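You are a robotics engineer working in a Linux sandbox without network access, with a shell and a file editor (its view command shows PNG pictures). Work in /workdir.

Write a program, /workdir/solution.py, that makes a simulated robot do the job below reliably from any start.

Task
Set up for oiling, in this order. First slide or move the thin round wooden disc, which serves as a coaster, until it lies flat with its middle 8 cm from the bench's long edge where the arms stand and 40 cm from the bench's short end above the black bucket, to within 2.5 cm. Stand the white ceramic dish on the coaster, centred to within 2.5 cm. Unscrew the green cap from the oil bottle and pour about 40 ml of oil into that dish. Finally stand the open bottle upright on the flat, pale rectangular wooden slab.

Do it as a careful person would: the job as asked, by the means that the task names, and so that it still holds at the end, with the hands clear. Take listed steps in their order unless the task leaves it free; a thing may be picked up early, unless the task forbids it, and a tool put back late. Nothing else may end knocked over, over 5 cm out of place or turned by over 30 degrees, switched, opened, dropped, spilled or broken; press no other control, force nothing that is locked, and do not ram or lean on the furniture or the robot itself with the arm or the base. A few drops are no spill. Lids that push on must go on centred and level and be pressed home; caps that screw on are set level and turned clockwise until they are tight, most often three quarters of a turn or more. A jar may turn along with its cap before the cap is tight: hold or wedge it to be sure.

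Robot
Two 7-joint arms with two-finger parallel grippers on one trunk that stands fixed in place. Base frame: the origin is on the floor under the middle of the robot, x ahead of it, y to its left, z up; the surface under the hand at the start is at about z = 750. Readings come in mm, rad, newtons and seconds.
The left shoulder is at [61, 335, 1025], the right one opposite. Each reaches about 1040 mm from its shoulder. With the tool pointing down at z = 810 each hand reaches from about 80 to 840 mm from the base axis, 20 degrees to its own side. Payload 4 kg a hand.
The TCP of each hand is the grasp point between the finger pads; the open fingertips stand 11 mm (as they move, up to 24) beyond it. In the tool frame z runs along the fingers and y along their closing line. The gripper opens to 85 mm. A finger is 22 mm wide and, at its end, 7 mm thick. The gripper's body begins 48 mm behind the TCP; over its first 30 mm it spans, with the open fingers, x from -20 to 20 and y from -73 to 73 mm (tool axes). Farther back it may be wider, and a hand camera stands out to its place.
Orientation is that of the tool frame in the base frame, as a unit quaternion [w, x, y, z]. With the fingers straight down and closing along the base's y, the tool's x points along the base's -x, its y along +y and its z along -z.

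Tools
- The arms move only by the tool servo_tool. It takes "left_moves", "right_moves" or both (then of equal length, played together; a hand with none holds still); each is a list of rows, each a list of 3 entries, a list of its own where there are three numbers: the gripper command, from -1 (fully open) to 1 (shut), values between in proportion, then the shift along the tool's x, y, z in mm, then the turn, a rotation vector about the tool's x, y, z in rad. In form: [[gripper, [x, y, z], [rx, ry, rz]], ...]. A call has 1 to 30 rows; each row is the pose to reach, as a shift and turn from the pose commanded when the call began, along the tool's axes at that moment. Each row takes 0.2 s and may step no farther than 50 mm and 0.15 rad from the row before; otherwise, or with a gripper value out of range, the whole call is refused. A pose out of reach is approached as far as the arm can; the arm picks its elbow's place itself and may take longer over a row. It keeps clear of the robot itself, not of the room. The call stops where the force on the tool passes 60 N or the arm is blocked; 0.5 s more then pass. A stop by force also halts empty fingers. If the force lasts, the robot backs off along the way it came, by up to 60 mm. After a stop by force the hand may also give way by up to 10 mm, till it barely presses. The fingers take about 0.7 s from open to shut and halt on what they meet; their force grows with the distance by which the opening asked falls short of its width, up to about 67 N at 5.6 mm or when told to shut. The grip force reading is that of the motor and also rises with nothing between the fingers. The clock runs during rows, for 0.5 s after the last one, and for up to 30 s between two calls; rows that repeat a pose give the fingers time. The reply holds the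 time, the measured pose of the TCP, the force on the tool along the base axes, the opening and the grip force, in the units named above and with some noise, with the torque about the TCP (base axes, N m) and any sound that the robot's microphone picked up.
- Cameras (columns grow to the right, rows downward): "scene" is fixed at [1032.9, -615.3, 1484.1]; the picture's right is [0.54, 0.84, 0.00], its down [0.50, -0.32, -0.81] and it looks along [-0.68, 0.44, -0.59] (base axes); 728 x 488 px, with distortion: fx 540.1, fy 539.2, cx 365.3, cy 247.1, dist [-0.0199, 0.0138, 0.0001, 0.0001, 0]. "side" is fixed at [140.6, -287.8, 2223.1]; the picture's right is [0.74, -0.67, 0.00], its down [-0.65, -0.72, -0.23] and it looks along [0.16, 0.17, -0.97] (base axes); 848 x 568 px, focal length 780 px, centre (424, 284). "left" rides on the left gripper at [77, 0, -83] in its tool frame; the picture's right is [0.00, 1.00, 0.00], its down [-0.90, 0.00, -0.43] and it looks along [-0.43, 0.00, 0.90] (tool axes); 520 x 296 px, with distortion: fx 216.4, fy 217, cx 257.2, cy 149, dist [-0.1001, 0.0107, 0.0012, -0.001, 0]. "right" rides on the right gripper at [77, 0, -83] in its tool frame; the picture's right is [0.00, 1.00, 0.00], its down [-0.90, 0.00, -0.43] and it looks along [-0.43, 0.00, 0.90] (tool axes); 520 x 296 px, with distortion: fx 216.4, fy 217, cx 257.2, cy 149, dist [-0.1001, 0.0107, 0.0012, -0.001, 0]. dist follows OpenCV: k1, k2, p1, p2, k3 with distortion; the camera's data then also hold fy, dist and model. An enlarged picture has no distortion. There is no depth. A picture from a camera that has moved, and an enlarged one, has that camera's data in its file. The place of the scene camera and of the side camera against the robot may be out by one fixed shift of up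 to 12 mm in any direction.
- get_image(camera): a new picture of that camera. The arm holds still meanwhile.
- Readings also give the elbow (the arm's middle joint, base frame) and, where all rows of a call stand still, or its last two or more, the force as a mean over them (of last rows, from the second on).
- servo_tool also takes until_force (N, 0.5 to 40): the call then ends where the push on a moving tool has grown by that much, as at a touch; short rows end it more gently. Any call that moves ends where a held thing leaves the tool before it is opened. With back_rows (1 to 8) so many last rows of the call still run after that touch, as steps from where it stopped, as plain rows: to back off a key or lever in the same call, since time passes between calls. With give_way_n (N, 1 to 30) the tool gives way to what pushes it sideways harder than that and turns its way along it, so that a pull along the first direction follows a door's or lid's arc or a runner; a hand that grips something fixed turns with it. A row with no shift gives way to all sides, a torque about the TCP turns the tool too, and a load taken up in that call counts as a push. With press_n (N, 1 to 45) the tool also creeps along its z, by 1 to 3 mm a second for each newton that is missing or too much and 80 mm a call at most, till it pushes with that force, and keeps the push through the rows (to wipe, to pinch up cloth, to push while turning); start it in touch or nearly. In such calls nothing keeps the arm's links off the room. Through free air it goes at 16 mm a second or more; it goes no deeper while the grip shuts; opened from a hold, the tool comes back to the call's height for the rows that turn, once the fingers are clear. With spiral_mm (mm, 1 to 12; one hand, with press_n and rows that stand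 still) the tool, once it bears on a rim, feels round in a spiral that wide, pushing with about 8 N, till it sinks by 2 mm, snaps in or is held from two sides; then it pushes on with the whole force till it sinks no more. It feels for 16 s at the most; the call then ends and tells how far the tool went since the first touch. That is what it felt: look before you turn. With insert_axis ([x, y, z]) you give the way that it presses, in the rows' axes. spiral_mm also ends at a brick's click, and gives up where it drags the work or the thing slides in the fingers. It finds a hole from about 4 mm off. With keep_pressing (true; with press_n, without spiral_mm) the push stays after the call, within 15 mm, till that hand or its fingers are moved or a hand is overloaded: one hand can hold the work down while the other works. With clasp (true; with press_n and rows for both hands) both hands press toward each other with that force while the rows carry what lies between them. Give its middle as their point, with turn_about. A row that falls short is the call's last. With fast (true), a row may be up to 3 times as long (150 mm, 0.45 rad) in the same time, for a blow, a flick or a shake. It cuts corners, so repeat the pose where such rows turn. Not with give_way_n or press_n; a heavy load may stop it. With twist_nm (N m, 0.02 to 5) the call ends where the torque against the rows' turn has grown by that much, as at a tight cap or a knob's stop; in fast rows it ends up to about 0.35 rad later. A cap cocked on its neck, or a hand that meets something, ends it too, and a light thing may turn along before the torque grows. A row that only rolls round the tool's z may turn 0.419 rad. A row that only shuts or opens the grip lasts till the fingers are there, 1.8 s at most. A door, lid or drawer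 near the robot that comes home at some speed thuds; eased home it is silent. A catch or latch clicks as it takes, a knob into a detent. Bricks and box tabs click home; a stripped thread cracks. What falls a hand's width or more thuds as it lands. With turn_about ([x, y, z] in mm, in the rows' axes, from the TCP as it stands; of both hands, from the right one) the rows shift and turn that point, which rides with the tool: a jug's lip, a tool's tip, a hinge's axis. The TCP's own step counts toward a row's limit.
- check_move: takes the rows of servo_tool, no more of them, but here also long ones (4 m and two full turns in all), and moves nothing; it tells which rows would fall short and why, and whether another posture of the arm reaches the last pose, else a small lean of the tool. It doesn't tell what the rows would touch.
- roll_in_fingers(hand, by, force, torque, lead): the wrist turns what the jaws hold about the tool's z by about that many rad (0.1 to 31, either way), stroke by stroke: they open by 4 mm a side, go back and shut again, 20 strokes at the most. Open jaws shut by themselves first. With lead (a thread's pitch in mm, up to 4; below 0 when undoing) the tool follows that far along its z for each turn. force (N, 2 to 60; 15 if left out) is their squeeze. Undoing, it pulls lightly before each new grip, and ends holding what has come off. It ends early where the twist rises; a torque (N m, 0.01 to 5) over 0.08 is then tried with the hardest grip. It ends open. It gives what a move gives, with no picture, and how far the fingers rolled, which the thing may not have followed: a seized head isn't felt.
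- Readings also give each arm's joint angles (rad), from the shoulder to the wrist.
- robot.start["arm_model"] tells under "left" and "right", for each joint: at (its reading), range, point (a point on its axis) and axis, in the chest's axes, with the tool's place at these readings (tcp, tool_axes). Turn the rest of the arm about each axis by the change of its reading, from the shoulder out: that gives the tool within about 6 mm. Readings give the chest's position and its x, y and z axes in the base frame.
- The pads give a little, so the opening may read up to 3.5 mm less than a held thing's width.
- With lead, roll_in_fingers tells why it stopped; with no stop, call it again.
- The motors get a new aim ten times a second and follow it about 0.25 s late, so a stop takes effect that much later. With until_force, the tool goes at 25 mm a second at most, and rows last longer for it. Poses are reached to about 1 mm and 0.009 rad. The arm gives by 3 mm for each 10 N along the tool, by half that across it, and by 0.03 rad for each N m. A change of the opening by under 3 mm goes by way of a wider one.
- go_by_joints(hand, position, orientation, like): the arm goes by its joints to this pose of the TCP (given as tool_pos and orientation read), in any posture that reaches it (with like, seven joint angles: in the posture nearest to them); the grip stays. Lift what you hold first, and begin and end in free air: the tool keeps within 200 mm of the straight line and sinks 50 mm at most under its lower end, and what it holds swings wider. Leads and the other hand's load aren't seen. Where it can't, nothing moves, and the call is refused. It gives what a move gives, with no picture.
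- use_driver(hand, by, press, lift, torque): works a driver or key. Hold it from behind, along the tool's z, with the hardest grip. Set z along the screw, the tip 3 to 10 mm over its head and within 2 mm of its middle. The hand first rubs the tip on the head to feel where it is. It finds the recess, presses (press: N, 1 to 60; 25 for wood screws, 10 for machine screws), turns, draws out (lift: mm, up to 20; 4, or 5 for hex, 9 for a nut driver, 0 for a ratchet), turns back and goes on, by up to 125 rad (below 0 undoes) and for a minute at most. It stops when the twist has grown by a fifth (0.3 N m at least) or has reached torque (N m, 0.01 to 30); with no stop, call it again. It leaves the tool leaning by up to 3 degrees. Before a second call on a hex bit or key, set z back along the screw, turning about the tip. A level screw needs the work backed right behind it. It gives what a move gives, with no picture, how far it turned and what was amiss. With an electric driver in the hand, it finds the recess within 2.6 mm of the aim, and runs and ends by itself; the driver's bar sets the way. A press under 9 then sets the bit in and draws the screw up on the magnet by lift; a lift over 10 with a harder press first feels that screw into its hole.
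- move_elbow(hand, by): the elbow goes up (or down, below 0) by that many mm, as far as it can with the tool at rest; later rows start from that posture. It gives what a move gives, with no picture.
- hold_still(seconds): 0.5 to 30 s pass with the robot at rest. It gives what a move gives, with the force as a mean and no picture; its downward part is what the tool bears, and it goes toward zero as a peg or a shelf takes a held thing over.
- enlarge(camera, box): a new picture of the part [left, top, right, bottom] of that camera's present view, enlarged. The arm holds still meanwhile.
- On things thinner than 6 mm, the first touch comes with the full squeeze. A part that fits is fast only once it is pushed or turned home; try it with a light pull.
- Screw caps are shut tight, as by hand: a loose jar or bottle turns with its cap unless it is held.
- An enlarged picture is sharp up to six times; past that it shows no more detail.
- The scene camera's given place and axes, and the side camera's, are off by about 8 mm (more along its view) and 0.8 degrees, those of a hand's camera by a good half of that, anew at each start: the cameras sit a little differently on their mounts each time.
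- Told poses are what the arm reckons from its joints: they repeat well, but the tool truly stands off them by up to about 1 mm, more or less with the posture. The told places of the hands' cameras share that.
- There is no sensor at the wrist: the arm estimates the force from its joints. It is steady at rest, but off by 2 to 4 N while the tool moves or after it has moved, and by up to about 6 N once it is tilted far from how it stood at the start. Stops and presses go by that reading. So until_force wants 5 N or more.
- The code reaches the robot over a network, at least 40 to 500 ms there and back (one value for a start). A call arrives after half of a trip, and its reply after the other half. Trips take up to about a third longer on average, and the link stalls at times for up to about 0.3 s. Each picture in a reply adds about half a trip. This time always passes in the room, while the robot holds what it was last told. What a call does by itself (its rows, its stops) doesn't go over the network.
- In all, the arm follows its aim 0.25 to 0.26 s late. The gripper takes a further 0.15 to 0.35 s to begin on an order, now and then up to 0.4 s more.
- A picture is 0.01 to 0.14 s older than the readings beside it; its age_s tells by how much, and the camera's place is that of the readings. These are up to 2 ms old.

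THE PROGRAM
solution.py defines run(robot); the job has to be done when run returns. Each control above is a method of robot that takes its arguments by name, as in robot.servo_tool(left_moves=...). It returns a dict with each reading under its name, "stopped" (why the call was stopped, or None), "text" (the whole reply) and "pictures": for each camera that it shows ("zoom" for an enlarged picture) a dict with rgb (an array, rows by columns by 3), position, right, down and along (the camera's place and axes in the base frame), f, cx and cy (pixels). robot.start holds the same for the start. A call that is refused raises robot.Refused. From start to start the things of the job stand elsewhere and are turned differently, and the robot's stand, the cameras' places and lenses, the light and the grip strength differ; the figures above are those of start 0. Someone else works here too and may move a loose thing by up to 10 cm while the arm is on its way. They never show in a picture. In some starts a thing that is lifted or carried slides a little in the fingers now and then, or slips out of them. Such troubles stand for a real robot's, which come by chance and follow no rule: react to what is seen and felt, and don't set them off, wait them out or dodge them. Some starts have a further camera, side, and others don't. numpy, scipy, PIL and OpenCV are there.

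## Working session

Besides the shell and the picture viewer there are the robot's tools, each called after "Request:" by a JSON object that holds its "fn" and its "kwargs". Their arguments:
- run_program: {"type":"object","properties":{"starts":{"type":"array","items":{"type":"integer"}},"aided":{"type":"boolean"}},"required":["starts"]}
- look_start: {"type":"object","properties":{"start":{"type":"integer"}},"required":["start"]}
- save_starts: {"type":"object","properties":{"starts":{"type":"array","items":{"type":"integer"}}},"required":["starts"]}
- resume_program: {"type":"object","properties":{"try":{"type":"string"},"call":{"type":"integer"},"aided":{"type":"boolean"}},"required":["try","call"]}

Start 0 reads:
t: 0.0
left_tool_pos: [447.0, 108.7, 1077.2]
left_orientation: [0.0, 0.0, 1.0, 0.001]
left_wrist_force: [0.0, 0.0, 0.0]
left_ft_torque: [0.0, 0.0, 0.0]
left_finger_gap: 85.1
left_grasp_force: 0.1
left_joint angles: [0.222, 0.358, -0.44, 1.354, 0.152, 1.463, 2.487]
left_elbow: [203.1, 303.9, 1420.0]
right_tool_pos: [407.5, -212.8, 1109.1]
right_orientation: [0.0, 0.0, 1.0, 0.0]
right_wrist_force: [0.0, 0.0, 0.0]
right_ft_torque: [0.0, 0.0, 0.0]
right_finger_gap: 85.1
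right_grasp_force: 0.1
right_joint angles: [-0.6, 0.347, -1.295, 1.492, 0.333, 1.552, 2.459]
right_elbow: [168.1, -415.9, 1423.1]
chest position: [-0.2, -0.0, 1025.0]
chest axes: [[1.0, -0.0002, 0.0], [0.0002, 1.0, 0.0], [0.0, 0.0, 1.0]]
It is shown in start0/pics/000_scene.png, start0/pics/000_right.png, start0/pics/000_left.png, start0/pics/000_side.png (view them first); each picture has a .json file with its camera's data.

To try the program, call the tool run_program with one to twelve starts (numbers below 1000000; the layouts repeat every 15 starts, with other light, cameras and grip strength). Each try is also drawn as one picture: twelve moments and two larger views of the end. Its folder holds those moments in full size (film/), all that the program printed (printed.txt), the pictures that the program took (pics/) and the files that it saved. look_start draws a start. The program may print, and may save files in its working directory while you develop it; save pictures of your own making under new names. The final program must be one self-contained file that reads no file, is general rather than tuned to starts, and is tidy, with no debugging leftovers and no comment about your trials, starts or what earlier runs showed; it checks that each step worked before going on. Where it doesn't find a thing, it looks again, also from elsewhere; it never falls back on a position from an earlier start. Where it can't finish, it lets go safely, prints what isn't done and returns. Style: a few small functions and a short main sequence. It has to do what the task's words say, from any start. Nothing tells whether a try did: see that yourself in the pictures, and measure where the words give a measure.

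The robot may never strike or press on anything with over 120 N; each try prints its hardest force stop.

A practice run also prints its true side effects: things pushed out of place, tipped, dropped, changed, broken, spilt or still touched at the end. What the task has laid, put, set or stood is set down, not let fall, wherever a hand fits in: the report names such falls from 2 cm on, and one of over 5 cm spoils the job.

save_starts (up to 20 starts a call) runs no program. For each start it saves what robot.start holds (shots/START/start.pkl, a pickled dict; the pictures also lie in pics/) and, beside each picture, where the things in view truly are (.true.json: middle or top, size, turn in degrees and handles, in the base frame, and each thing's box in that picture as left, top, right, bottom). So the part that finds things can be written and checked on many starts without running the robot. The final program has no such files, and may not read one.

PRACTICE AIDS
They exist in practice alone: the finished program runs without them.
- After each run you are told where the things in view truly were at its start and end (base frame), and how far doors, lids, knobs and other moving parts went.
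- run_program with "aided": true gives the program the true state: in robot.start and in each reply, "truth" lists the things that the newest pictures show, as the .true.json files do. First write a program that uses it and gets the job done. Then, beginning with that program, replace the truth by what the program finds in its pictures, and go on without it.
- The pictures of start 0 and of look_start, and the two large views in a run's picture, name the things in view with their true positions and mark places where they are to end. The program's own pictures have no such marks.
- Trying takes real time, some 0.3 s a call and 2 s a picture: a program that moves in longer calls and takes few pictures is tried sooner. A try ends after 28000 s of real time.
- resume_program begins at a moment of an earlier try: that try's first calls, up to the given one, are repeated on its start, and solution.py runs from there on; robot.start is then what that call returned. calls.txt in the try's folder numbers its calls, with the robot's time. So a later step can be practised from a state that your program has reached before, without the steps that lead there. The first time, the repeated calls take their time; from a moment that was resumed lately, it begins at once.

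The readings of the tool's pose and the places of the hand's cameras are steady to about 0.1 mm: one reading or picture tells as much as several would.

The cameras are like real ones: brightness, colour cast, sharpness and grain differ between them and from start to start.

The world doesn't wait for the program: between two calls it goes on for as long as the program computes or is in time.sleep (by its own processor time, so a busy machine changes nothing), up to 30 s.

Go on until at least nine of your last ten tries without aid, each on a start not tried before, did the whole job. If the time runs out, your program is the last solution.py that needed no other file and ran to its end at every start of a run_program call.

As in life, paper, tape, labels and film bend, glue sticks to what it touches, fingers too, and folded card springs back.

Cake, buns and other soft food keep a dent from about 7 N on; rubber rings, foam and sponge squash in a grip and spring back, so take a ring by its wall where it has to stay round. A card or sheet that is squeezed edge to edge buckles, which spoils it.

```bash
cd /workdir; ls -laR . | head -50; for f in start0/pics/*.json; do echo $f; cat $f; echo; done; nproc; free -g; python3 -c "import cv2, scipy, numpy; print(cv2.__version__, scipy.__version__, numpy.__version__)"
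```

```text
.:
total 16
drwxr-xr-x  4 agent agent 4096 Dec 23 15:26 .
drwxr-xr-x 22 root  root  4096 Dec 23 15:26 ..
drwxr-xr-x  2 agent agent 4096 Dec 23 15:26 pics
drwxr-xr-x  3 agent agent 4096 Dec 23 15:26 start0

./pics:
total 8
drwxr-xr-x 2 agent agent 4096 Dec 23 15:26 .
drwxr-xr-x 4 agent agent 4096 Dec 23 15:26 ..

./start0:
total 12
drwxr-xr-x 3 agent agent 4096 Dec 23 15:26 .
drwxr-xr-x 4 agent agent 4096 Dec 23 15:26 ..
drwxr-xr-x 2 agent agent 4096 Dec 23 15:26 pics

./start0/pics:
total 1812
drwxr-xr-x 2 agent agent   4096 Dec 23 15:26 .
drwxr-xr-x 3 agent agent   4096 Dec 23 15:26 ..
-rw-r--r-- 1 agent agent    268 Jan  1  1970 000_left.json
-rw-r--r-- 1 agent agent 255728 Jan  1  1970 000_left.png
-rw-r--r-- 1 agent agent    269 Jan  1  1970 000_right.json
-rw-r--r-- 1 agent agent 231922 Jan  1  1970 000_right.png
-rw-r--r-- 1 agent agent    275 Jan  1  1970 000_scene.json
-rw-r--r-- 1 agent agent 476685 Jan  1  1970 000_scene.png
-rw-r--r-- 1 agent agent    197 Jan  1  1970 000_side.json
-rw-r--r-- 1 agent agent 856797 Jan  1  1970 000_side.png
start0/pics/000_left.json
{"position": [370.3, 108.7, 1159.8], "right": [0.001, 1.0, 0.0018], "down": [0.9033, -0.0016, 0.429], "along": [0.429, 0.0011, -0.9033], "f": 216.4, "cx": 257.2, "cy": 149.0, "fy": 217.0, "dist": [-0.1001, 0.0107, 0.0012, -0.001, 0], "model": "radial", "age_s": 0.111}
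start0/pics/000_right.json
{"position": [330.5, -212.3, 1191.2], "right": [0.0022, 1.0, -0.0], "down": [0.9033, -0.002, 0.4291], "along": [0.4291, -0.001, -0.9033], "f": 216.4, "cx": 257.2, "cy": 149.0, "fy": 217.0, "dist": [-0.1001, 0.0107, 0.0012, -0.001, 0], "model": "radial", "age_s": 0.123}
start0/pics/000_scene.json
{"position": [1032.9, -615.3, 1484.1], "right": [0.5435, 0.8394, 0.0], "down": [0.4974, -0.3221, -0.8055], "along": [-0.6762, 0.4378, -0.5925], "f": 540.1, "cx": 365.3, "cy": 247.1, "fy": 539.2, "dist": [-0.0199, 0.0138, 0.0001, 0.0001, 0], "model": "radial", "age_s": 0.104}
start0/pics/000_side.json
{"position": [140.6, -287.8, 2223.1], "right": [0.7444, -0.6677, 0.0], "down": [-0.6491, -0.7238, -0.2341], "along": [0.1563, 0.1743, -0.9722], "f": 780.3, "cx": 424.0, "cy": 284.0, "age_s": 0.121}
2
               total        used        free      shared  buff/cache   available
Mem:               3           0           3           0           0           3
Swap:              0           0           0
4.12.0 1.16.1 2.3.5
```

View /workdir/start0/pics/000_scene.png

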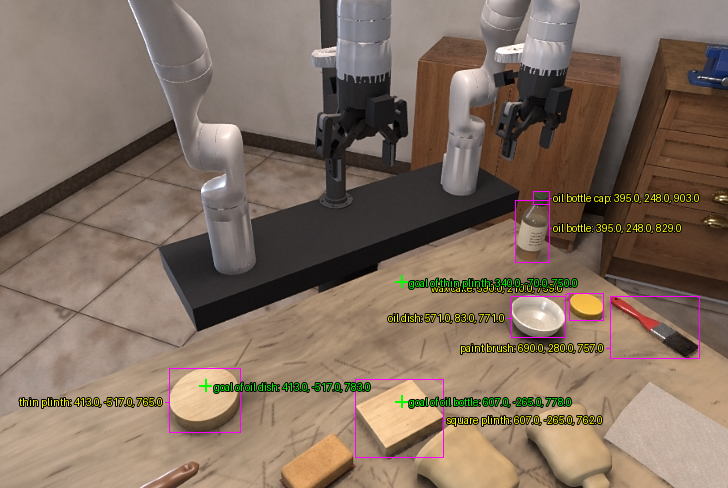

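View /workdir/start0/pics/000_side.png

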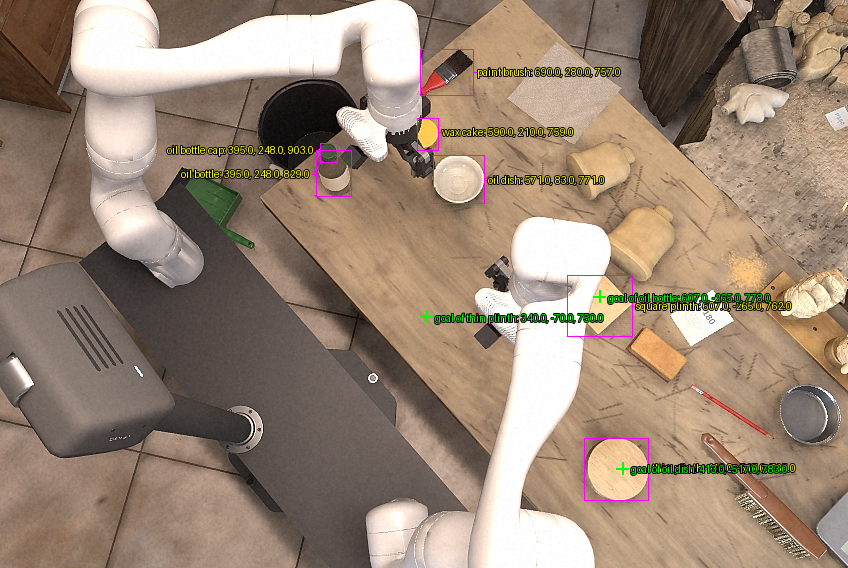

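View /workdir/start0/pics/000_left.png

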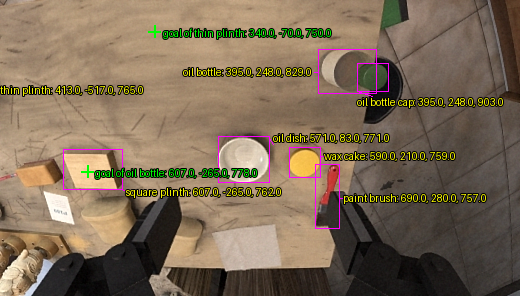

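View /workdir/start0/pics/000_right.png

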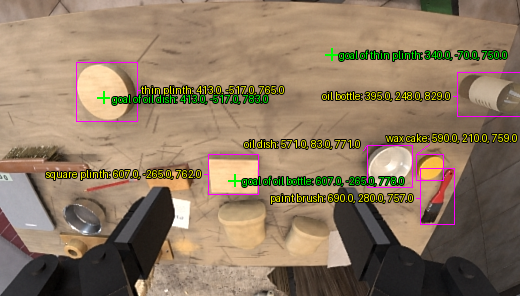

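Request:
{"fn": "save_starts", "kwargs": {"starts": [0,1,2,3,4,5,6,7,8,9,10,11,12,13,14,15,16,17,18,19]}}

```text
shots/0: start.pkl, pics/000_scene.true.json, pics/000_right.true.json, pics/000_left.true.json, pics/000_side.true.json
shots/1: start.pkl, pics/000_scene.true.json, pics/000_right.true.json, pics/000_left.true.json, pics/000_side.true.json
shots/2: start.pkl, pics/000_scene.true.json, pics/000_right.true.json, pics/000_left.true.json, pics/000_side.true.json
shots/3: start.pkl, pics/000_scene.true.json, pics/000_right.true.json, pics/000_left.true.json, pics/000_side.true.json
shots/4: start.pkl, pics/000_scene.true.json, pics/000_right.true.json, pics/000_left.true.json, pics/000_side.true.json
shots/5: start.pkl, pics/000_scene.true.json, pics/000_right.true.json, pics/000_left.true.json, pics/000_side.true.json
shots/6: start.pkl, pics/000_scene.true.json, pics/000_right.true.json, pics/000_left.true.json, pics/000_side.true.json
shots/7: start.pkl, pics/000_scene.true.json, pics/000_right.true.json, pics/000_left.true.json, pics/000_side.true.json
shots/8: start.pkl, pics/000_scene.true.json, pics/000_right.true.json, pics/000_left.true.json, pics/000_side.true.json
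shots/9: start.pkl, pics/000_scene.true.json, pics/000_right.true.json, pics/000_left.true.json, pics/000_side.true.json
shots/10: start.pkl, pics/000_scene.true.json, pics/000_right.true.json, pics/000_left.true.json, pics/000_side.true.json
shots/11: start.pkl, pics/000_scene.true.json, pics/000_right.true.json, pics/000_left.true.json, pics/000_side.true.json
shots/12: start.pkl, pics/000_scene.true.json, pics/000_right.true.json, pics/000_left.true.json, pics/000_side.true.json
shots/13: start.pkl, pics/000_scene.true.json, pics/000_right.true.json, pics/000_left.true.json, pics/000_side.true.json
shots/14: start.pkl, pics/000_scene.true.json, pics/000_right.true.json, pics/000_left.true.json, pics/000_side.true.json
shots/15: start.pkl, pics/000_scene.true.json, pics/000_right.true.json, pics/000_left.true.json, pics/000_side.true.json
shots/16: start.pkl, pics/000_scene.true.json, pics/000_right.true.json, pics/000_left.true.json, pics/000_side.true.json
shots/17: start.pkl, pics/000_scene.true.json, pics/000_right.true.json, pics/000_left.true.json, pics/000_side.true.json
shots/18: start.pkl, pics/000_scene.true.json, pics/000_right.true.json, pics/000_left.true.json, pics/000_side.true.json
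shots/19: start.pkl, pics/000_scene.true.json, pics/000_right.true.json, pics/000_left.true.json, pics/000_side.true.json
```

```bash
cd /workdir; ls shots/0 shots/0/pics; cat shots/0/pics/000_scene.true.json; echo; python3 -c "
import pickle
d=pickle.load(open('shots/0/start.pkl','rb'))
for k,v in d.items():
    if k=='pictures':
        for c,p in v.items(): print(c,{a:(b if a!='rgb' else b.shape) for a,b in p.items()})
    else: print(k,':',v)
"
```

```text
shots/0:
pics
start.pkl

shots/0/pics:
000_left.json
000_left.png
000_left.true.json
000_right.json
000_right.png
000_right.true.json
000_scene.json
000_scene.png
000_scene.true.json
000_side.json
000_side.png
000_side.true.json
{"time_s": 0.0, "things": [{"name": "thin plinth", "centre": [413.0, -517.0, 765.0], "size": [110.0, 110.0, 30.0], "yaw": 1.0, "tilt": 0, "foot_top_z": [750.0, 780.0], "box": [169, 368, 240, 432]}, {"name": "carving bench", "top": [610.0, -350.0, 750.0], "size": [1340.0, 690.0], "yaw": -90.0}, {"name": "oil dish", "centre": [571.0, 83.0, 771.0], "size": [100.0, 98.0, 41.0], "yaw": 153.0, "tilt": 0, "foot_top_z": [750.0, 791.0], "box": [511, 296, 565, 337]}, {"name": "oil bottle", "centre": [395.0, 248.0, 829.0], "size": [56.0, 56.0, 158.0], "yaw": -162.0, "tilt": 0, "foot_top_z": [750.0, 908.0], "box": [515, 200, 549, 262]}, {"name": "square plinth", "centre": [607.0, -265.0, 762.0], "size": [110.0, 90.0, 25.0], "yaw": 89.0, "tilt": 0, "foot_top_z": [750.0, 775.0], "box": [355, 379, 443, 457]}, {"name": "oil bottle cap", "centre": [395.0, 248.0, 903.0], "size": [30.0, 30.0, 16.0], "yaw": -162.0, "tilt": 0, "foot_top_z": [895.0, 911.0], "box": [533, 191, 549, 204]}, {"name": "wax cake", "centre": [590.0, 210.0, 759.0], "size": [65.0, 65.0, 18.0], "yaw": -90.0, "tilt": 0, "foot_top_z": [750.0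, 768.0], "box": [569, 293, 603, 320]}, {"name": "paint brush", "centre": [690.0, 280.0, 757.0], "size": [176.0, 41.0, 13.0], "yaw": 0.0, "tilt": 0, "foot_top_z": [750.0, 763.0], "handles": [[639.0, 280.0, 756.0]], "box": [610, 296, 699, 358]}]}
stopped : None
text : t: 0.0
left_tool_pos: [447.0, 108.7, 1077.2]
left_orientation: [0.0, 0.0, 1.0, 0.001]
left_wrist_force: [0.0, 0.0, 0.0]
left_ft_torque: [0.0, 0.0, 0.0]
left_finger_gap: 85.1
left_grasp_force: 0.1
left_joint angles: [0.222, 0.358, -0.44, 1.354, 0.152, 1.463, 2.487]
left_elbow: [203.1, 303.9, 1420.0]
right_tool_pos: [407.5, -212.8, 1109.1]
right_orientation: [0.0, 0.0, 1.0, 0.0]
right_wrist_force: [0.0, 0.0, 0.0]
right_ft_torque: [0.0, 0.0, 0.0]
right_finger_gap: 85.1
right_grasp_force: 0.1
right_joint angles: [-0.6, 0.347, -1.295, 1.492, 0.333, 1.552, 2.459]
right_elbow: [168.1, -415.9, 1423.1]
chest position: [-0.2, -0.0, 1025.0]
chest axes: [[1.0, -0.0002, 0.0], [0.0002, 1.0, 0.0], [0.0, 0.0, 1.0]]
t : 0.0
left_tool_pos : [447.0, 108.7, 1077.2]
left_orientation : [0.0, 0.0, 1.0, 0.001]
left_wrist_force : [0.0, 0.0, 0.0]
left_ft_torque : [0.0, 0.0, 0.0]
left_finger_gap : 85.1
left_grasp_force : 0.1
left_joint angles : [0.222, 0.358, -0.44, 1.354, 0.152, 1.463, 2.487]
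left_elbow : [203.1, 303.9, 1420.0]
right_tool_pos : [407.5, -212.8, 1109.1]
right_orientation : [0.0, 0.0, 1.0, 0.0]
right_wrist_force : [0.0, 0.0, 0.0]
right_ft_torque : [0.0, 0.0, 0.0]
right_finger_gap : 85.1
right_grasp_force : 0.1
right_joint angles : [-0.6, 0.347, -1.295, 1.492, 0.333, 1.552, 2.459]
right_elbow : [168.1, -415.9, 1423.1]
chest position : [-0.2, -0.0, 1025.0]
chest axes : [[1.0, -0.0002, 0.0], [0.0002, 1.0, 0.0], [0.0, 0.0, 1.0]]
scene {'position': array([1032.9, -615.3, 1484.1]), 'right': array([0.5435, 0.8394, 0.    ]), 'down': array([ 0.4974, -0.3221, -0.8055]), 'along': array([-0.6762,  0.4378, -0.5925]), 'f': 540.1, 'cx': 365.3, 'cy': 247.1, 'fy': 539.2, 'dist': array([-0.0199,  0.0138,  0.0001,  0.0001,  0.    ]), 'model': 'radial', 'age_s': 0.104, 'rgb': (488, 728, 3)}
right {'position': array([ 330.5, -212.3, 1191.2]), 'right': array([ 0.0022,  1.    , -0.    ]), 'down': array([ 0.9033, -0.002 ,  0.4291]), 'along': array([ 0.4291, -0.001 , -0.9033]), 'f': 216.4, 'cx': 257.2, 'cy': 149.0, 'fy': 217.0, 'dist': array([-0.1001,  0.0107,  0.0012, -0.001 ,  0.    ]), 'model': 'radial', 'age_s': 0.123, 'rgb': (296, 520, 3)}
left {'position': array([ 370.3,  108.7, 1159.8]), 'right': array([0.001 , 1.    , 0.0018]), 'down': array([ 0.9033, -0.0016,  0.429 ]), 'along': array([ 0.429 ,  0.0011, -0.9033]), 'f': 216.4, 'cx': 257.2, 'cy': 149.0, 'fy': 217.0, 'dist': array([-0.1001,  0.0107,  0.0012, -0.001 ,  0.    ]), 'model': 'radial', 'age_s': 0.111, 'rgb': (296, 520, 3)}
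side {'position': array([ 140.6, -287.8, 2223.1]), 'right': array([ 0.7444, -0.6677,  0.    ]), 'down': array([-0.6491, -0.7238, -0.2341]), 'along': array([ 0.1563,  0.1743, -0.9722]), 'f': 780.3, 'cx': 424.0, 'cy': 284.0, 'age_s': 0.121, 'rgb': (568, 848, 3)}
arm_model : {'left': {'at': [0.22166, 0.35849, -0.44035, 1.35368, 0.15202, 1.46276, 2.48675], 'range': [[-3.05433, 3.05433], [-2.19911, 2.19911], [-3.05433, 3.05433], [0.03491, 2.53073], [-3.05433, 3.05433], [-2.04204, 2.04204], [-3.05433, 3.05433]], 'point': [[60.0, 330.0, -128.4], [61.2, 335.2, 0.0], [134.6, 325.2, 197.0], [202.9, 303.9, 395.0], [363.6, 172.9, 373.3], [447.1, 108.7, 361.8], [447.0, 108.7, 194.4]], 'axis': [[0.0, 0.0, -1.0], [0.2198, 0.9755, 0.0], [0.3423, -0.0771, 0.9364], [0.5883, 0.7947, -0.1496], [0.7892, -0.6046, -0.1083], [0.6082, 0.7938, 0.0009], [0.0002, 0.001, -1.0]], 'slides': [False, False, False, False, False, False, False], 'tcp': [447.1, 108.8, 52.3], 'tool_axes': [[-1.0, -0.001, -0.0002], [-0.001, 1.0, 0.001], [0.0002, 0.001, -1.0]]}, 'right': {'at': [-0.60092, 0.34732, -1.29416, 1.49243, 0.33423, 1.55177, 2.45847], 'range': [[-3.05433, 3.05433], [-2.19911, 2.19911], [-3.05433, 3.05433], [0.03491, 2.53073], [-3.05433, 3.05433], [-2.04204, 2.04204], [-3.05433, 3.05433]], 'point': [[60.0, -330.0, -128.4], [57.0, -334.4, 0.0], [112.4, -380.2, 197.8], [167.7, -416.0, 397.7], [325.6, -279.7, 395.8], [407.6, -212.7, 393.8], [407.5, -212.6, 226.4]], 'axis': [[0.0, 0.0, 1.0], [0.5654, 0.8248, 0.0], [-0.2808, 0.1924, -0.9403], [-0.5917, 0.7367, 0.3274], [-0.7754, -0.6312, 0.019], [-0.6313, 0.7755, -0.0005], [-0.0003, 0.0004, 1.0]], 'slides': [False, False, False, False, False, False, False], 'tcp': [407.6, -212.7, 84.3], 'tool_axes': [[-1.0, -0.0001, -0.0003], [-0.0001, 1.0, -0.0004], [0.0003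, -0.0004, -1.0]]}}
```

```bash
cd /workdir; cat > /tmp/summ.py <<'E'
import json,pickle,glob,os
for s in range(20):
    T={}
    for f in glob.glob(f'shots/{s}/pics/*.true.json'):
        for t in json.load(open(f))['things']: T[t['name']]=t
    d=pickle.load(open(f'shots/{s}/start.pkl','rb'))
    print('==',s,list(d['pictures']),d['left_tool_pos'],d['right_tool_pos'],d['chest position'],d['chest axes'][0], d['pictures']['scene']['position'], d['pictures'].get('side',{}).get('position'))
    for n in sorted(T):
        t=T[n]; print('   ',n,t.get('centre',t.get('top')),t['size'],t['yaw'],t.get('foot_top_z'))
E
python3 /tmp/summ.py
```

```text
== 0 ['scene', 'right', 'left', 'side'] [447.0, 108.7, 1077.2] [407.5, -212.8, 1109.1] [-0.2, -0.0, 1025.0] [1.0, -0.0002, 0.0] [1032.9 -615.3 1484.1] [ 140.6 -287.8 2223.1]
    carving bench [610.0, -350.0, 750.0] [1340.0, 690.0] -90.0 None
    oil bottle [395.0, 248.0, 829.0] [56.0, 56.0, 158.0] -162.0 [750.0, 908.0]
    oil bottle cap [395.0, 248.0, 903.0] [30.0, 30.0, 16.0] -162.0 [895.0, 911.0]
    oil dish [571.0, 83.0, 771.0] [100.0, 98.0, 41.0] 153.0 [750.0, 791.0]
    paint brush [690.0, 280.0, 757.0] [176.0, 41.0, 13.0] 0.0 [750.0, 763.0]
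    square plinth [607.0, -265.0, 762.0] [110.0, 90.0, 25.0] 89.0 [750.0, 775.0]
    thin plinth [413.0, -517.0, 765.0] [110.0, 110.0, 30.0] 1.0 [750.0, 780.0]
    wax cake [590.0, 210.0, 759.0] [65.0, 65.0, 18.0] -90.0 [750.0, 768.0]
== 1 ['scene', 'right', 'left', 'side'] [481.9, 250.6, 1061.1] [414.2, -201.1, 1105.8] [0.0, -0.0, 1024.6] [1.0, 0.0, 0.0] [ 783.  -614.3 1340.9] [ 790.2  -25.6 1686.3]
    carving bench [710.0, -300.0, 750.0] [1340.0, 690.0] -90.0 None
    oil bottle [607.0, 110.0, 829.0] [56.0, 56.0, 158.0] -107.0 [750.0, 908.0]
    oil bottle cap [607.0, 110.0, 903.0] [30.0, 30.0, 16.0] -107.0 [895.0, 911.0]
    oil dish [755.0, 152.0, 771.0] [100.0, 98.0, 41.0] 81.0 [750.0, 791.0]
    paint brush [790.0, 330.0, 757.0] [176.0, 41.0, 13.0] 0.0 [750.0, 763.0]
    square plinth [564.0, -35.0, 762.0] [110.0, 90.0, 25.0] -87.0 [750.0, 775.0]
    thin plinth [645.0, -180.0, 765.0] [110.0, 110.0, 30.0] 179.0 [750.0, 780.0]
    wax cake [690.0, 260.0, 759.0] [65.0, 65.0, 18.0] -90.0 [750.0, 768.0]
== 2 ['scene', 'right', 'left', 'side'] [389.5, 244.0, 1134.2] [506.1, -198.5, 1039.9] [0.1, 0.0, 1024.9] [1.0, -0.0002, 0.0] [1070.2 -279.7 1577.4] [ 204.1   21.8 1817.8]
    carving bench [660.0, -250.0, 750.0] [1340.0, 690.0] -90.0 None
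    oil bottle [378.0, 198.0, 829.0] [56.0, 56.0, 158.0] -177.0 [750.0, 908.0]
    oil bottle cap [378.0, 198.0, 903.0] [30.0, 30.0, 16.0] -177.0 [895.0, 911.0]
    oil dish [744.0, 277.0, 771.0] [100.0, 98.0, 41.0] -95.0 [750.0, 791.0]
    pale torso blank [814.0, -141.0, 782.0] [119.0, 74.0, 146.0] 96.0 [739.0, 826.0]
    pencil [700.0, -490.0, 754.0] [172.0, 8.0, 8.0] -76.0 [750.0, 758.0]
    sanding block [670.0, -320.0, 766.0] [100.0, 55.0, 32.0] -82.0 [750.0, 782.0]Traceback (most recent call last):
  File "/tmp/summ.py", line 9, in <module>
    t=T[n]; print('   ',n,t.get('centre',t.get('top')),t['size'],t['yaw'],t.get('foot_top_z'))
                                                       ~^^^^^^^^
KeyError: 'size'
```

```bash
cd /workdir; mkdir -p my; cat > /tmp/mont.py <<'E'
import cv2,numpy as np
for k,r in enumerate([range(0,6),range(6,12),range(12,18)]):
    ims=[cv2.resize(cv2.imread(f'shots/{s}/pics/000_scene.png'),(728,488)) for s in r]
    cv2.imwrite(f'my/scene{k}.png',np.vstack([np.hstack(ims[i:i+2]) for i in (0,2,4)]))
E
python3 /tmp/mont.py
```

```text
(no output)
```

```bash
cd /workdir; sed -i "s/t\['size'\],t\['yaw'\]/t.get('size'),t.get('yaw')/" /tmp/summ.py; python3 /tmp/summ.py | grep -v -e pencil -e torso | cut -c1-200
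```

```text
== 0 ['scene', 'right', 'left', 'side'] [447.0, 108.7, 1077.2] [407.5, -212.8, 1109.1] [-0.2, -0.0, 1025.0] [1.0, -0.0002, 0.0] [1032.9 -615.3 1484.1] [ 140.6 -287.8 2223.1]
    carving bench [610.0, -350.0, 750.0] [1340.0, 690.0] -90.0 None
    oil bottle [395.0, 248.0, 829.0] [56.0, 56.0, 158.0] -162.0 [750.0, 908.0]
    oil bottle cap [395.0, 248.0, 903.0] [30.0, 30.0, 16.0] -162.0 [895.0, 911.0]
    oil dish [571.0, 83.0, 771.0] [100.0, 98.0, 41.0] 153.0 [750.0, 791.0]
    paint brush [690.0, 280.0, 757.0] [176.0, 41.0, 13.0] 0.0 [750.0, 763.0]
    square plinth [607.0, -265.0, 762.0] [110.0, 90.0, 25.0] 89.0 [750.0, 775.0]
    thin plinth [413.0, -517.0, 765.0] [110.0, 110.0, 30.0] 1.0 [750.0, 780.0]
    wax cake [590.0, 210.0, 759.0] [65.0, 65.0, 18.0] -90.0 [750.0, 768.0]
== 1 ['scene', 'right', 'left', 'side'] [481.9, 250.6, 1061.1] [414.2, -201.1, 1105.8] [0.0, -0.0, 1024.6] [1.0, 0.0, 0.0] [ 783.  -614.3 1340.9] [ 790.2  -25.6 1686.3]
    carving bench [710.0, -300.0, 750.0] [1340.0, 690.0] -90.0 None
    oil bottle [607.0, 110.0, 829.0] [56.0, 56.0, 158.0] -107.0 [750.0, 908.0]
    oil bottle cap [607.0, 110.0, 903.0] [30.0, 30.0, 16.0] -107.0 [895.0, 911.0]
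    oil dish [755.0, 152.0, 771.0] [100.0, 98.0, 41.0] 81.0 [750.0, 791.0]
    paint brush [790.0, 330.0, 757.0] [176.0, 41.0, 13.0] 0.0 [750.0, 763.0]
    square plinth [564.0, -35.0, 762.0] [110.0, 90.0, 25.0] -87.0 [750.0, 775.0]
    thin plinth [645.0, -180.0, 765.0] [110.0, 110.0, 30.0] 179.0 [750.0, 780.0]
    wax cake [690.0, 260.0, 759.0] [65.0, 65.0, 18.0] -90.0 [750.0, 768.0]
== 2 ['scene', 'right', 'left', 'side'] [389.5, 244.0, 1134.2] [506.1, -198.5, 1039.9] [0.1, 0.0, 1024.9] [1.0, -0.0002, 0.0] [1070.2 -279.7 1577.4] [ 204.1   21.8 1817.8]
    carving bench [660.0, -250.0, 750.0] [1340.0, 690.0] -90.0 None
    oil bottle [378.0, 198.0, 829.0] [56.0, 56.0, 158.0] -177.0 [750.0, 908.0]
    oil bottle cap [378.0, 198.0, 903.0] [30.0, 30.0, 16.0] -177.0 [895.0, 911.0]
    oil dish [744.0, 277.0, 771.0] [100.0, 98.0, 41.0] -95.0 [750.0, 791.0]
    sanding block [670.0, -320.0, 766.0] [100.0, 55.0, 32.0] -82.0 [750.0, 782.0]
    sandpaper sheet [790.0, -330.0, 750.0] None None None
    square plinth [652.0, -146.0, 762.0] [110.0, 90.0, 25.0] -64.0 [750.0, 775.0]
    thin plinth [482.0, -348.0, 765.0] [110.0, 110.0, 30.0] -108.0 [750.0, 780.0]
== 3 ['scene', 'right', 'left', 'side'] [450.6, 305.4, 1093.0] [449.9, -96.5, 1061.9] [-0.2, -0.0, 1024.7] [1.0, -0.0002, 0.0] [ 961.5 -198.6 1536.2] [ 257.9  303.  2095.9]
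    carving bench [660.0, -250.0, 750.0] [1340.0, 690.0] -90.0 None
    oil bottle [409.0, 370.0, 829.0] [56.0, 56.0, 158.0] -91.0 [750.0, 908.0]
    oil bottle cap [409.0, 370.0, 903.0] [30.0, 30.0, 16.0] -91.0 [895.0, 911.0]
    oil dish [701.0, 76.0, 771.0] [100.0, 98.0, 41.0] -34.0 [750.0, 791.0]
    sanding block [670.0, -320.0, 766.0] [100.0, 55.0, 32.0] -82.0 [750.0, 782.0]
    square plinth [535.0, 63.0, 762.0] [110.0, 90.0, 25.0] 66.0 [750.0, 775.0]
    thin plinth [530.0, -105.0, 765.0] [110.0, 110.0, 30.0] -165.0 [750.0, 780.0]
    wax cake [640.0, 310.0, 759.0] [65.0, 65.0, 18.0] -90.0 [750.0, 768.0]
== 4 ['scene', 'right', 'left', 'side'] [429.1, 334.0, 1063.4] [436.7, -143.4, 1051.9] [-0.1, 0.0, 1024.8] [1.0, 0.0, 0.0] [1256.6 -329.3 1428.2] [ 803.1  113.2 1846.9]
    carving bench [660.0, -350.0, 750.0] [1340.0, 690.0] -90.0 None
    oil bottle [373.0, 288.0, 829.0] [56.0, 56.0, 158.0] -113.0 [750.0, 908.0]
    oil bottle cap [373.0, 288.0, 903.0] [30.0, 30.0, 16.0] -113.0 [895.0, 911.0]
    oil dish [911.0, 177.0, 771.0] [100.0, 98.0, 41.0] 120.0 [748.0, 795.0]
    paint brush [740.0, 280.0, 757.0] [176.0, 41.0, 13.0] 0.0 [750.0, 763.0]
    square plinth [560.0, -4.0, 762.0] [110.0, 90.0, 25.0] -166.0 [750.0, 775.0]
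    thin plinth [401.0, -170.0, 765.0] [110.0, 110.0, 30.0] -135.0 [750.0, 780.0]
    wax cake [640.0, 210.0, 759.0] [65.0, 65.0, 18.0] -90.0 [750.0, 768.0]
== 5 ['scene', 'right', 'left', 'side'] [428.9, 165.6, 1089.1] [492.7, -229.2, 1055.0] [0.1, -0.0, 1024.8] [1.0, -0.0002, 0.0] [1218.8 -704.7 1713.4] [ 697.  -243.3 1775.4]
    carving bench [660.0, -350.0, 750.0] [1340.0, 690.0] -90.0 None
    oil bottle [454.0, 124.0, 829.0] [56.0, 56.0, 158.0] 118.0 [750.0, 908.0]
    oil bottle cap [454.0, 124.0, 903.0] [30.0, 30.0, 16.0] 118.0 [895.0, 911.0]
    oil dish [580.0, 93.0, 771.0] [100.0, 98.0, 41.0] -45.0 [750.0, 791.0]
    sanding block [670.0, -420.0, 766.0] [100.0, 55.0, 32.0] -82.0 [750.0, 782.0]
    square plinth [645.0, -167.0, 762.0] [110.0, 90.0, 25.0] -130.0 [750.0, 775.0]
    thin plinth [432.0, -415.0, 765.0] [110.0, 110.0, 30.0] -28.0 [750.0, 780.0]
    wax cake [640.0, 210.0, 759.0] [65.0, 65.0, 18.0] -90.0 [750.0, 768.0]
== 6 ['scene', 'right', 'left', 'side'] [413.3, 201.5, 1074.4] [428.6, -166.8, 1142.8] [0.0, 0.0, 1024.7] [1.0, -0.0002, 0.0] [1045.5 -237.8 1637.1] [ 585.9   92.5 1828.6]
    carving bench [660.0, -350.0, 750.0] [1340.0, 690.0] -90.0 None
    oil bottle [593.0, 302.0, 829.0] [56.0, 56.0, 158.0] 23.0 [750.0, 908.0]
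    oil bottle cap [593.0, 302.0, 903.0] [30.0, 30.0, 16.0] 23.0 [895.0, 911.0]
    oil dish [659.0, 104.0, 771.0] [100.0, 98.0, 41.0] 5.0 [750.0, 791.0]
    square plinth [591.0, -126.0, 762.0] [110.0, 90.0, 25.0] 121.0 [750.0, 775.0]
    thin plinth [528.0, -404.0, 765.0] [110.0, 110.0, 30.0] -149.0 [750.0, 780.0]
    wax cake [640.0, 210.0, 759.0] [65.0, 65.0, 18.0] -90.0 [750.0, 768.0]
== 7 ['scene', 'right', 'left', 'side'] [486.8, 240.0, 1064.8] [509.1, -189.7, 1051.5] [0.0, 0.1, 1024.8] [1.0, 0.0, 0.0] [ 852.6 -507.3 1628.6] [ 629.8 -211.8 2198.2]
    carving bench [610.0, -300.0, 750.0] [1340.0, 690.0] -90.0 None
    oil bottle [328.0, 254.0, 829.0] [56.0, 56.0, 158.0] 130.0 [750.0, 908.0]
    oil bottle cap [328.0, 254.0, 903.0] [30.0, 30.0, 16.0] 130.0 [895.0, 911.0]
    oil dish [563.0, 95.0, 771.0] [100.0, 98.0, 41.0] 9.0 [750.0, 791.0]
    paint brush [690.0, 330.0, 757.0] [176.0, 41.0, 13.0] 0.0 [750.0, 763.0]
    sanding block [620.0, -370.0, 766.0] [100.0, 55.0, 32.0] -82.0 [750.0, 782.0]
    sandpaper sheet [740.0, -380.0, 750.0] None None None
    square plinth [581.0, -149.0, 762.0] [110.0, 90.0, 25.0] 1.0 [750.0, 775.0]
    thin plinth [432.0, -437.0, 765.0] [110.0, 110.0, 30.0] 136.0 [750.0, 780.0]
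    wax cake [590.0, 260.0, 759.0] [65.0, 65.0, 18.0] -90.0 [750.0, 768.0]
== 8 ['scene', 'right', 'left', 'side'] [484.6, 349.2, 1066.6] [437.0, -143.3, 1104.0] [0.1, 0.3, 1024.8] [1.0, -0.0002, 0.0] [1204.3 -754.5 1661. ] [ 834.8  137.3 1768.3]
    carving bench [710.0, -300.0, 750.0] [1340.0, 690.0] -90.0 None
    oil bottle [598.0, 255.0, 829.0] [56.0, 56.0, 158.0] 179.0 [750.0, 908.0]
    oil bottle cap [598.0, 255.0, 903.0] [30.0, 30.0, 16.0] 179.0 [895.0, 911.0]
    oil dish [873.0, 222.0, 771.0] [100.0, 98.0, 41.0] -88.0 [749.0, 794.0]
    paint brush [790.0, 330.0, 757.0] [176.0, 41.0, 13.0] 0.0 [750.0, 763.0]
    square plinth [646.0, 86.0, 762.0] [110.0, 90.0, 25.0] -54.0 [750.0, 775.0]
    thin plinth [594.0, -233.0, 765.0] [110.0, 110.0, 30.0] 118.0 [750.0, 780.0]
    wax cake [690.0, 260.0, 759.0] [65.0, 65.0, 18.0] -90.0 [750.0, 768.0]
== 9 ['scene', 'right', 'left', 'side'] [419.1, 188.3, 1118.9] [422.2, -182.6, 1077.3] [0.1, 0.1, 1024.7] [1.0, -0.0002, 0.0] [ 833.4 -959.6 1437.8] [ 737.3 -259.7 1944.8]
    carving bench [660.0, -350.0, 750.0] [1340.0, 690.0] -90.0 None
    oil bottle [362.0, 254.0, 829.0] [56.0, 56.0, 158.0] 95.0 [750.0, 908.0]
    oil bottle cap [362.0, 254.0, 903.0] [30.0, 30.0, 16.0] 95.0 [895.0, 911.0]
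    oil dish [937.0, 237.0, 771.0] [100.0, 98.0, 41.0] -178.0 [750.0, 791.0]
    square plinth [638.0, -36.0, 762.0] [110.0, 90.0, 25.0] 151.0 [750.0, 775.0]
    thin plinth [532.0, -437.0, 765.0] [110.0, 110.0, 30.0] 32.0 [750.0, 780.0]
    wax cake [640.0, 210.0, 759.0] [65.0, 65.0, 18.0] -90.0 [750.0, 768.0]
== 10 ['scene', 'right', 'left', 'side'] [428.7, 166.2, 1129.2] [468.0, -276.9, 1083.3] [-0.1, -0.0, 1024.7] [1.0, -0.0002, 0.0] [1236.5 -266.1 1495. ] [ 770.1  110.8 1792.9]
    carving bench [560.0, -400.0, 750.0] [1340.0, 690.0] -90.0 None
    oil bottle [473.0, -68.0, 829.0] [56.0, 56.0, 158.0] 59.0 [750.0, 908.0]
    oil bottle cap [473.0, -68.0, 903.0] [30.0, 30.0, 16.0] 59.0 [895.0, 911.0]
    oil dish [866.0, 208.0, 771.0] [100.0, 98.0, 41.0] -165.0 [750.0, 791.0]
    paint brush [640.0, 230.0, 757.0] [176.0, 41.0, 13.0] 0.0 [750.0, 763.0]
    sanding block [570.0, -470.0, 766.0] [100.0, 55.0, 32.0] -82.0 [750.0, 782.0]
    sandpaper sheet [690.0, -480.0, 750.0] None None None
    square plinth [591.0, -19.0, 762.0] [110.0, 90.0, 25.0] 175.0 [750.0, 775.0]
    thin plinth [539.0, -325.0, 765.0] [110.0, 110.0, 30.0] -55.0 [750.0, 780.0]
    wax cake [540.0, 160.0, 759.0] [65.0, 65.0, 18.0] -90.0 [750.0, 768.0]
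== 11 ['scene', 'right', 'left', 'side'] [387.1, 248.6, 1139.6] [373.6, -44.4, 1118.7] [0.0, -0.1, 1024.9] [1.0, -0.0002, 0.0] [1161.8  288.7 1625.7] [ 699.4 -251.6 1820. ]
    carving bench [710.0, -300.0, 750.0] [1340.0, 690.0] -90.0 None
    oil bottle [434.0, 316.0, 829.0] [56.0, 56.0, 158.0] 160.0 [750.0, 908.0]
    oil bottle cap [434.0, 316.0, 903.0] [30.0, 30.0, 16.0] 160.0 [895.0, 911.0]
    oil dish [941.0, 253.0, 771.0] [100.0, 98.0, 41.0] -180.0 [750.0, 791.0]
    square plinth [755.0, 143.0, 762.0] [110.0, 90.0, 25.0] 135.0 [750.0, 775.0]
    thin plinth [470.0, -213.0, 765.0] [110.0, 110.0, 30.0] 166.0 [750.0, 780.0]
== 12 ['scene', 'right', 'left', 'side'] [429.2, 164.6, 1144.2] [492.2, -232.4, 1049.2] [0.1, 0.2, 1024.7] [1.0, -0.0002, 0.0] [1207.7   -9.  1632.9] [ 625.  -427.1 1817.8]
    carving bench [710.0, -300.0, 750.0] [1340.0, 690.0] -90.0 None
    oil bottle [534.0, 259.0, 829.0] [56.0, 56.0, 158.0] 98.0 [750.0, 908.0]
    oil bottle cap [534.0, 259.0, 903.0] [30.0, 30.0, 16.0] 98.0 [895.0, 911.0]
    oil dish [830.0, 146.0, 771.0] [100.0, 98.0, 41.0] 72.0 [750.0, 791.0]
    sanding block [720.0, -370.0, 766.0] [100.0, 55.0, 32.0] -82.0 [750.0, 782.0]
    square plinth [632.0, -66.0, 762.0] [110.0, 90.0, 25.0] 18.0 [750.0, 775.0]
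    thin plinth [542.0, -428.0, 765.0] [110.0, 110.0, 30.0] 86.0 [750.0, 780.0]
== 13 ['scene', 'right', 'left', 'side'] [437.1, 143.0, 1078.7] [431.9, -157.7, 1057.8] [0.1, 0.0, 1024.7] [1.0, 0.0, 0.0] [ 939.  -517.1 1464.2] [ 733.1   72.8 1691.2]
    carving bench [710.0, -350.0, 750.0] [1340.0, 690.0] -90.0 None
    oil bottle [794.0, 67.0, 829.0] [56.0, 56.0, 158.0] -109.0 [750.0, 908.0]
    oil bottle cap [794.0, 67.0, 903.0] [30.0, 30.0, 16.0] -109.0 [895.0, 911.0]
    oil dish [694.0, 84.0, 771.0] [100.0, 98.0, 41.0] -179.0 [750.0, 791.0]
    square plinth [662.0, -244.0, 762.0] [110.0, 90.0, 25.0] -95.0 [750.0, 775.0]
    thin plinth [547.0, -57.0, 765.0] [110.0, 110.0, 30.0] -96.0 [750.0, 780.0]
    wax cake [690.0, 210.0, 759.0] [65.0, 65.0, 18.0] -90.0 [750.0, 768.0]
== 14 ['scene', 'right', 'left', 'side'] [414.0, 200.1, 1101.4] [508.8, -190.6, 1044.8] [0.0, 0.0, 1024.8] [1.0, -0.0002, 0.0] [ 860.8 -591.8 1892.6] [ 202.4   81.1 2132.3]
    carving bench [610.0, -350.0, 750.0] [1340.0, 690.0] -90.0 None
    oil bottle [350.0, 235.0, 829.0] [56.0, 56.0, 158.0] 64.0 [750.0, 908.0]
    oil bottle cap [350.0, 235.0, 903.0] [30.0, 30.0, 16.0] 64.0 [895.0, 911.0]
    oil dish [578.0, 75.0, 771.0] [100.0, 98.0, 41.0] 74.0 [750.0, 791.0]
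    sanding block [620.0, -420.0, 766.0] [100.0, 55.0, 32.0] -82.0 [750.0, 782.0]
    sandpaper sheet [740.0, -430.0, 750.0] None None None
    square plinth [589.0, -159.0, 762.0] [110.0, 90.0, 25.0] -36.0 [750.0, 775.0]
    thin plinth [345.0, -258.0, 765.0] [110.0, 110.0, 30.0] -131.0 [750.0, 780.0]
    wax cake [590.0, 210.0, 759.0] [65.0, 65.0, 18.0] -90.0 [750.0, 768.0]
== 15 ['scene', 'right', 'left', 'side'] [439.5, 134.3, 1104.9] [470.7, -271.8, 1070.7] [0.1, 0.1, 1024.9] [1.0, -0.0002, 0.0] [1100.2   98.7 1550.5] [ 782.2  -35.2 2195.3]
    carving bench [610.0, -350.0, 750.0] [1340.0, 690.0] -90.0 None
    oil bottle [395.0, 248.0, 829.0] [56.0, 56.0, 158.0] -162.0 [750.0, 908.0]
    oil bottle cap [395.0, 248.0, 903.0] [30.0, 30.0, 16.0] -162.0 [895.0, 911.0]
    oil dish [571.0, 83.0, 771.0] [100.0, 98.0, 41.0] 153.0 [750.0, 791.0]
    sanding block [620.0, -420.0, 766.0] [100.0, 55.0, 32.0] -82.0 [750.0, 782.0]
    sandpaper sheet [740.0, -430.0, 750.0] None None None
    square plinth [607.0, -265.0, 762.0] [110.0, 90.0, 25.0] 89.0 [750.0, 775.0]
    thin plinth [413.0, -517.0, 765.0] [110.0, 110.0, 30.0] 1.0 [750.0, 780.0]
    wax cake [590.0, 210.0, 759.0] [65.0, 65.0, 18.0] -90.0 [750.0, 768.0]
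== 16 ['scene', 'right', 'left', 'side'] [395.4, 235.2, 1116.5] [494.2, -225.9, 1063.8] [0.2, 0.2, 1024.8] [1.0, -0.0002, 0.0] [ 868.9  518.3 1417.4] [ 677.   -37.4 1707.2]
    carving bench [710.0, -300.0, 750.0] [1340.0, 690.0] -90.0 None
    oil bottle [607.0, 110.0, 829.0] [56.0, 56.0, 158.0] -107.0 [750.0, 908.0]
    oil bottle cap [607.0, 110.0, 903.0] [30.0, 30.0, 16.0] -107.0 [895.0, 911.0]
    oil dish [755.0, 152.0, 771.0] [100.0, 98.0, 41.0] 80.0 [750.0, 791.0]
    sanding block [720.0, -370.0, 766.0] [100.0, 55.0, 32.0] -82.0 [750.0, 782.0]
    square plinth [564.0, -35.0, 762.0] [110.0, 90.0, 25.0] -87.0 [750.0, 775.0]
    thin plinth [645.0, -180.0, 765.0] [110.0, 110.0, 30.0] 178.0 [750.0, 780.0]
== 17 ['scene', 'right', 'left', 'side'] [416.8, 194.4, 1131.1] [440.1, -133.3, 1087.9] [-0.2, 0.1, 1024.8] [1.0, -0.0002, 0.0] [  908.7 -1030.8  1578.4] [ 724.5   26.7 1816.3]
    carving bench [660.0, -250.0, 750.0] [1340.0, 690.0] -90.0 None
    oil bottle [378.0, 198.0, 829.0] [56.0, 56.0, 158.0] -177.0 [750.0, 908.0]
    oil bottle cap [378.0, 198.0, 903.0] [30.0, 30.0, 16.0] -177.0 [895.0, 911.0]
    oil dish [744.0, 277.0, 771.0] [100.0, 98.0, 41.0] -95.0 [750.0, 791.0]
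    sanding block [670.0, -320.0, 766.0] [100.0, 55.0, 32.0] -82.0 [750.0, 782.0]
    square plinth [652.0, -146.0, 762.0] [110.0, 90.0, 25.0] -64.0 [750.0, 775.0]
    thin plinth [482.0, -348.0, 765.0] [110.0, 110.0, 30.0] -108.0 [750.0, 780.0]
    wax cake [640.0, 310.0, 759.0] [65.0, 65.0, 18.0] -90.0 [750.0, 768.0]
== 18 ['scene', 'right', 'left', 'side'] [463.2, 283.6, 1086.9] [374.9, -28.5, 1105.4] [0.0, -0.0, 1024.8] [1.0, -0.0002, 0.0] [ 891.8 -155.  1609.1] [ 748.7  353.8 2070.4]
    carving bench [660.0, -250.0, 750.0] [1340.0, 690.0] -90.0 None
    oil bottle [409.0, 370.0, 829.0] [56.0, 56.0, 158.0] -91.0 [750.0, 908.0]
    oil bottle cap [409.0, 370.0, 903.0] [30.0, 30.0, 16.0] -91.0 [895.0, 911.0]
    oil dish [701.0, 76.0, 771.0] [100.0, 98.0, 41.0] -34.0 [750.0, 791.0]
    paint brush [740.0, 380.0, 757.0] [176.0, 41.0, 13.0] 0.0 [750.0, 763.0]
    square plinth [535.0, 63.0, 762.0] [110.0, 90.0, 25.0] 66.0 [750.0, 775.0]
    thin plinth [530.0, -105.0, 765.0] [110.0, 110.0, 30.0] -165.0 [750.0, 780.0]
    wax cake [640.0, 310.0, 759.0] [65.0, 65.0, 18.0] -90.0 [750.0, 768.0]
== 19 ['scene', 'right', 'left', 'side'] [363.6, 281.7, 1146.2] [437.5, -143.3, 1113.7] [-0.2, -0.1, 1024.9] [1.0, -0.0002, 0.0] [1039.2 -204.2 1709.4] [ 782.4   67.1 2215. ]
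    carving bench [660.0, -350.0, 750.0] [1340.0, 690.0] -90.0 None
    oil bottle [373.0, 288.0, 829.0] [56.0, 56.0, 158.0] -113.0 [750.0, 908.0]
    oil bottle cap [373.0, 288.0, 903.0] [30.0, 30.0, 16.0] -113.0 [895.0, 911.0]
    oil dish [911.0, 177.0, 771.0] [100.0, 98.0, 41.0] 120.0 [748.0, 795.0]
    square plinth [560.0, -4.0, 762.0] [110.0, 90.0, 25.0] -166.0 [750.0, 775.0]
    thin plinth [401.0, -170.0, 765.0] [110.0, 110.0, 30.0] -135.0 [750.0, 780.0]
```

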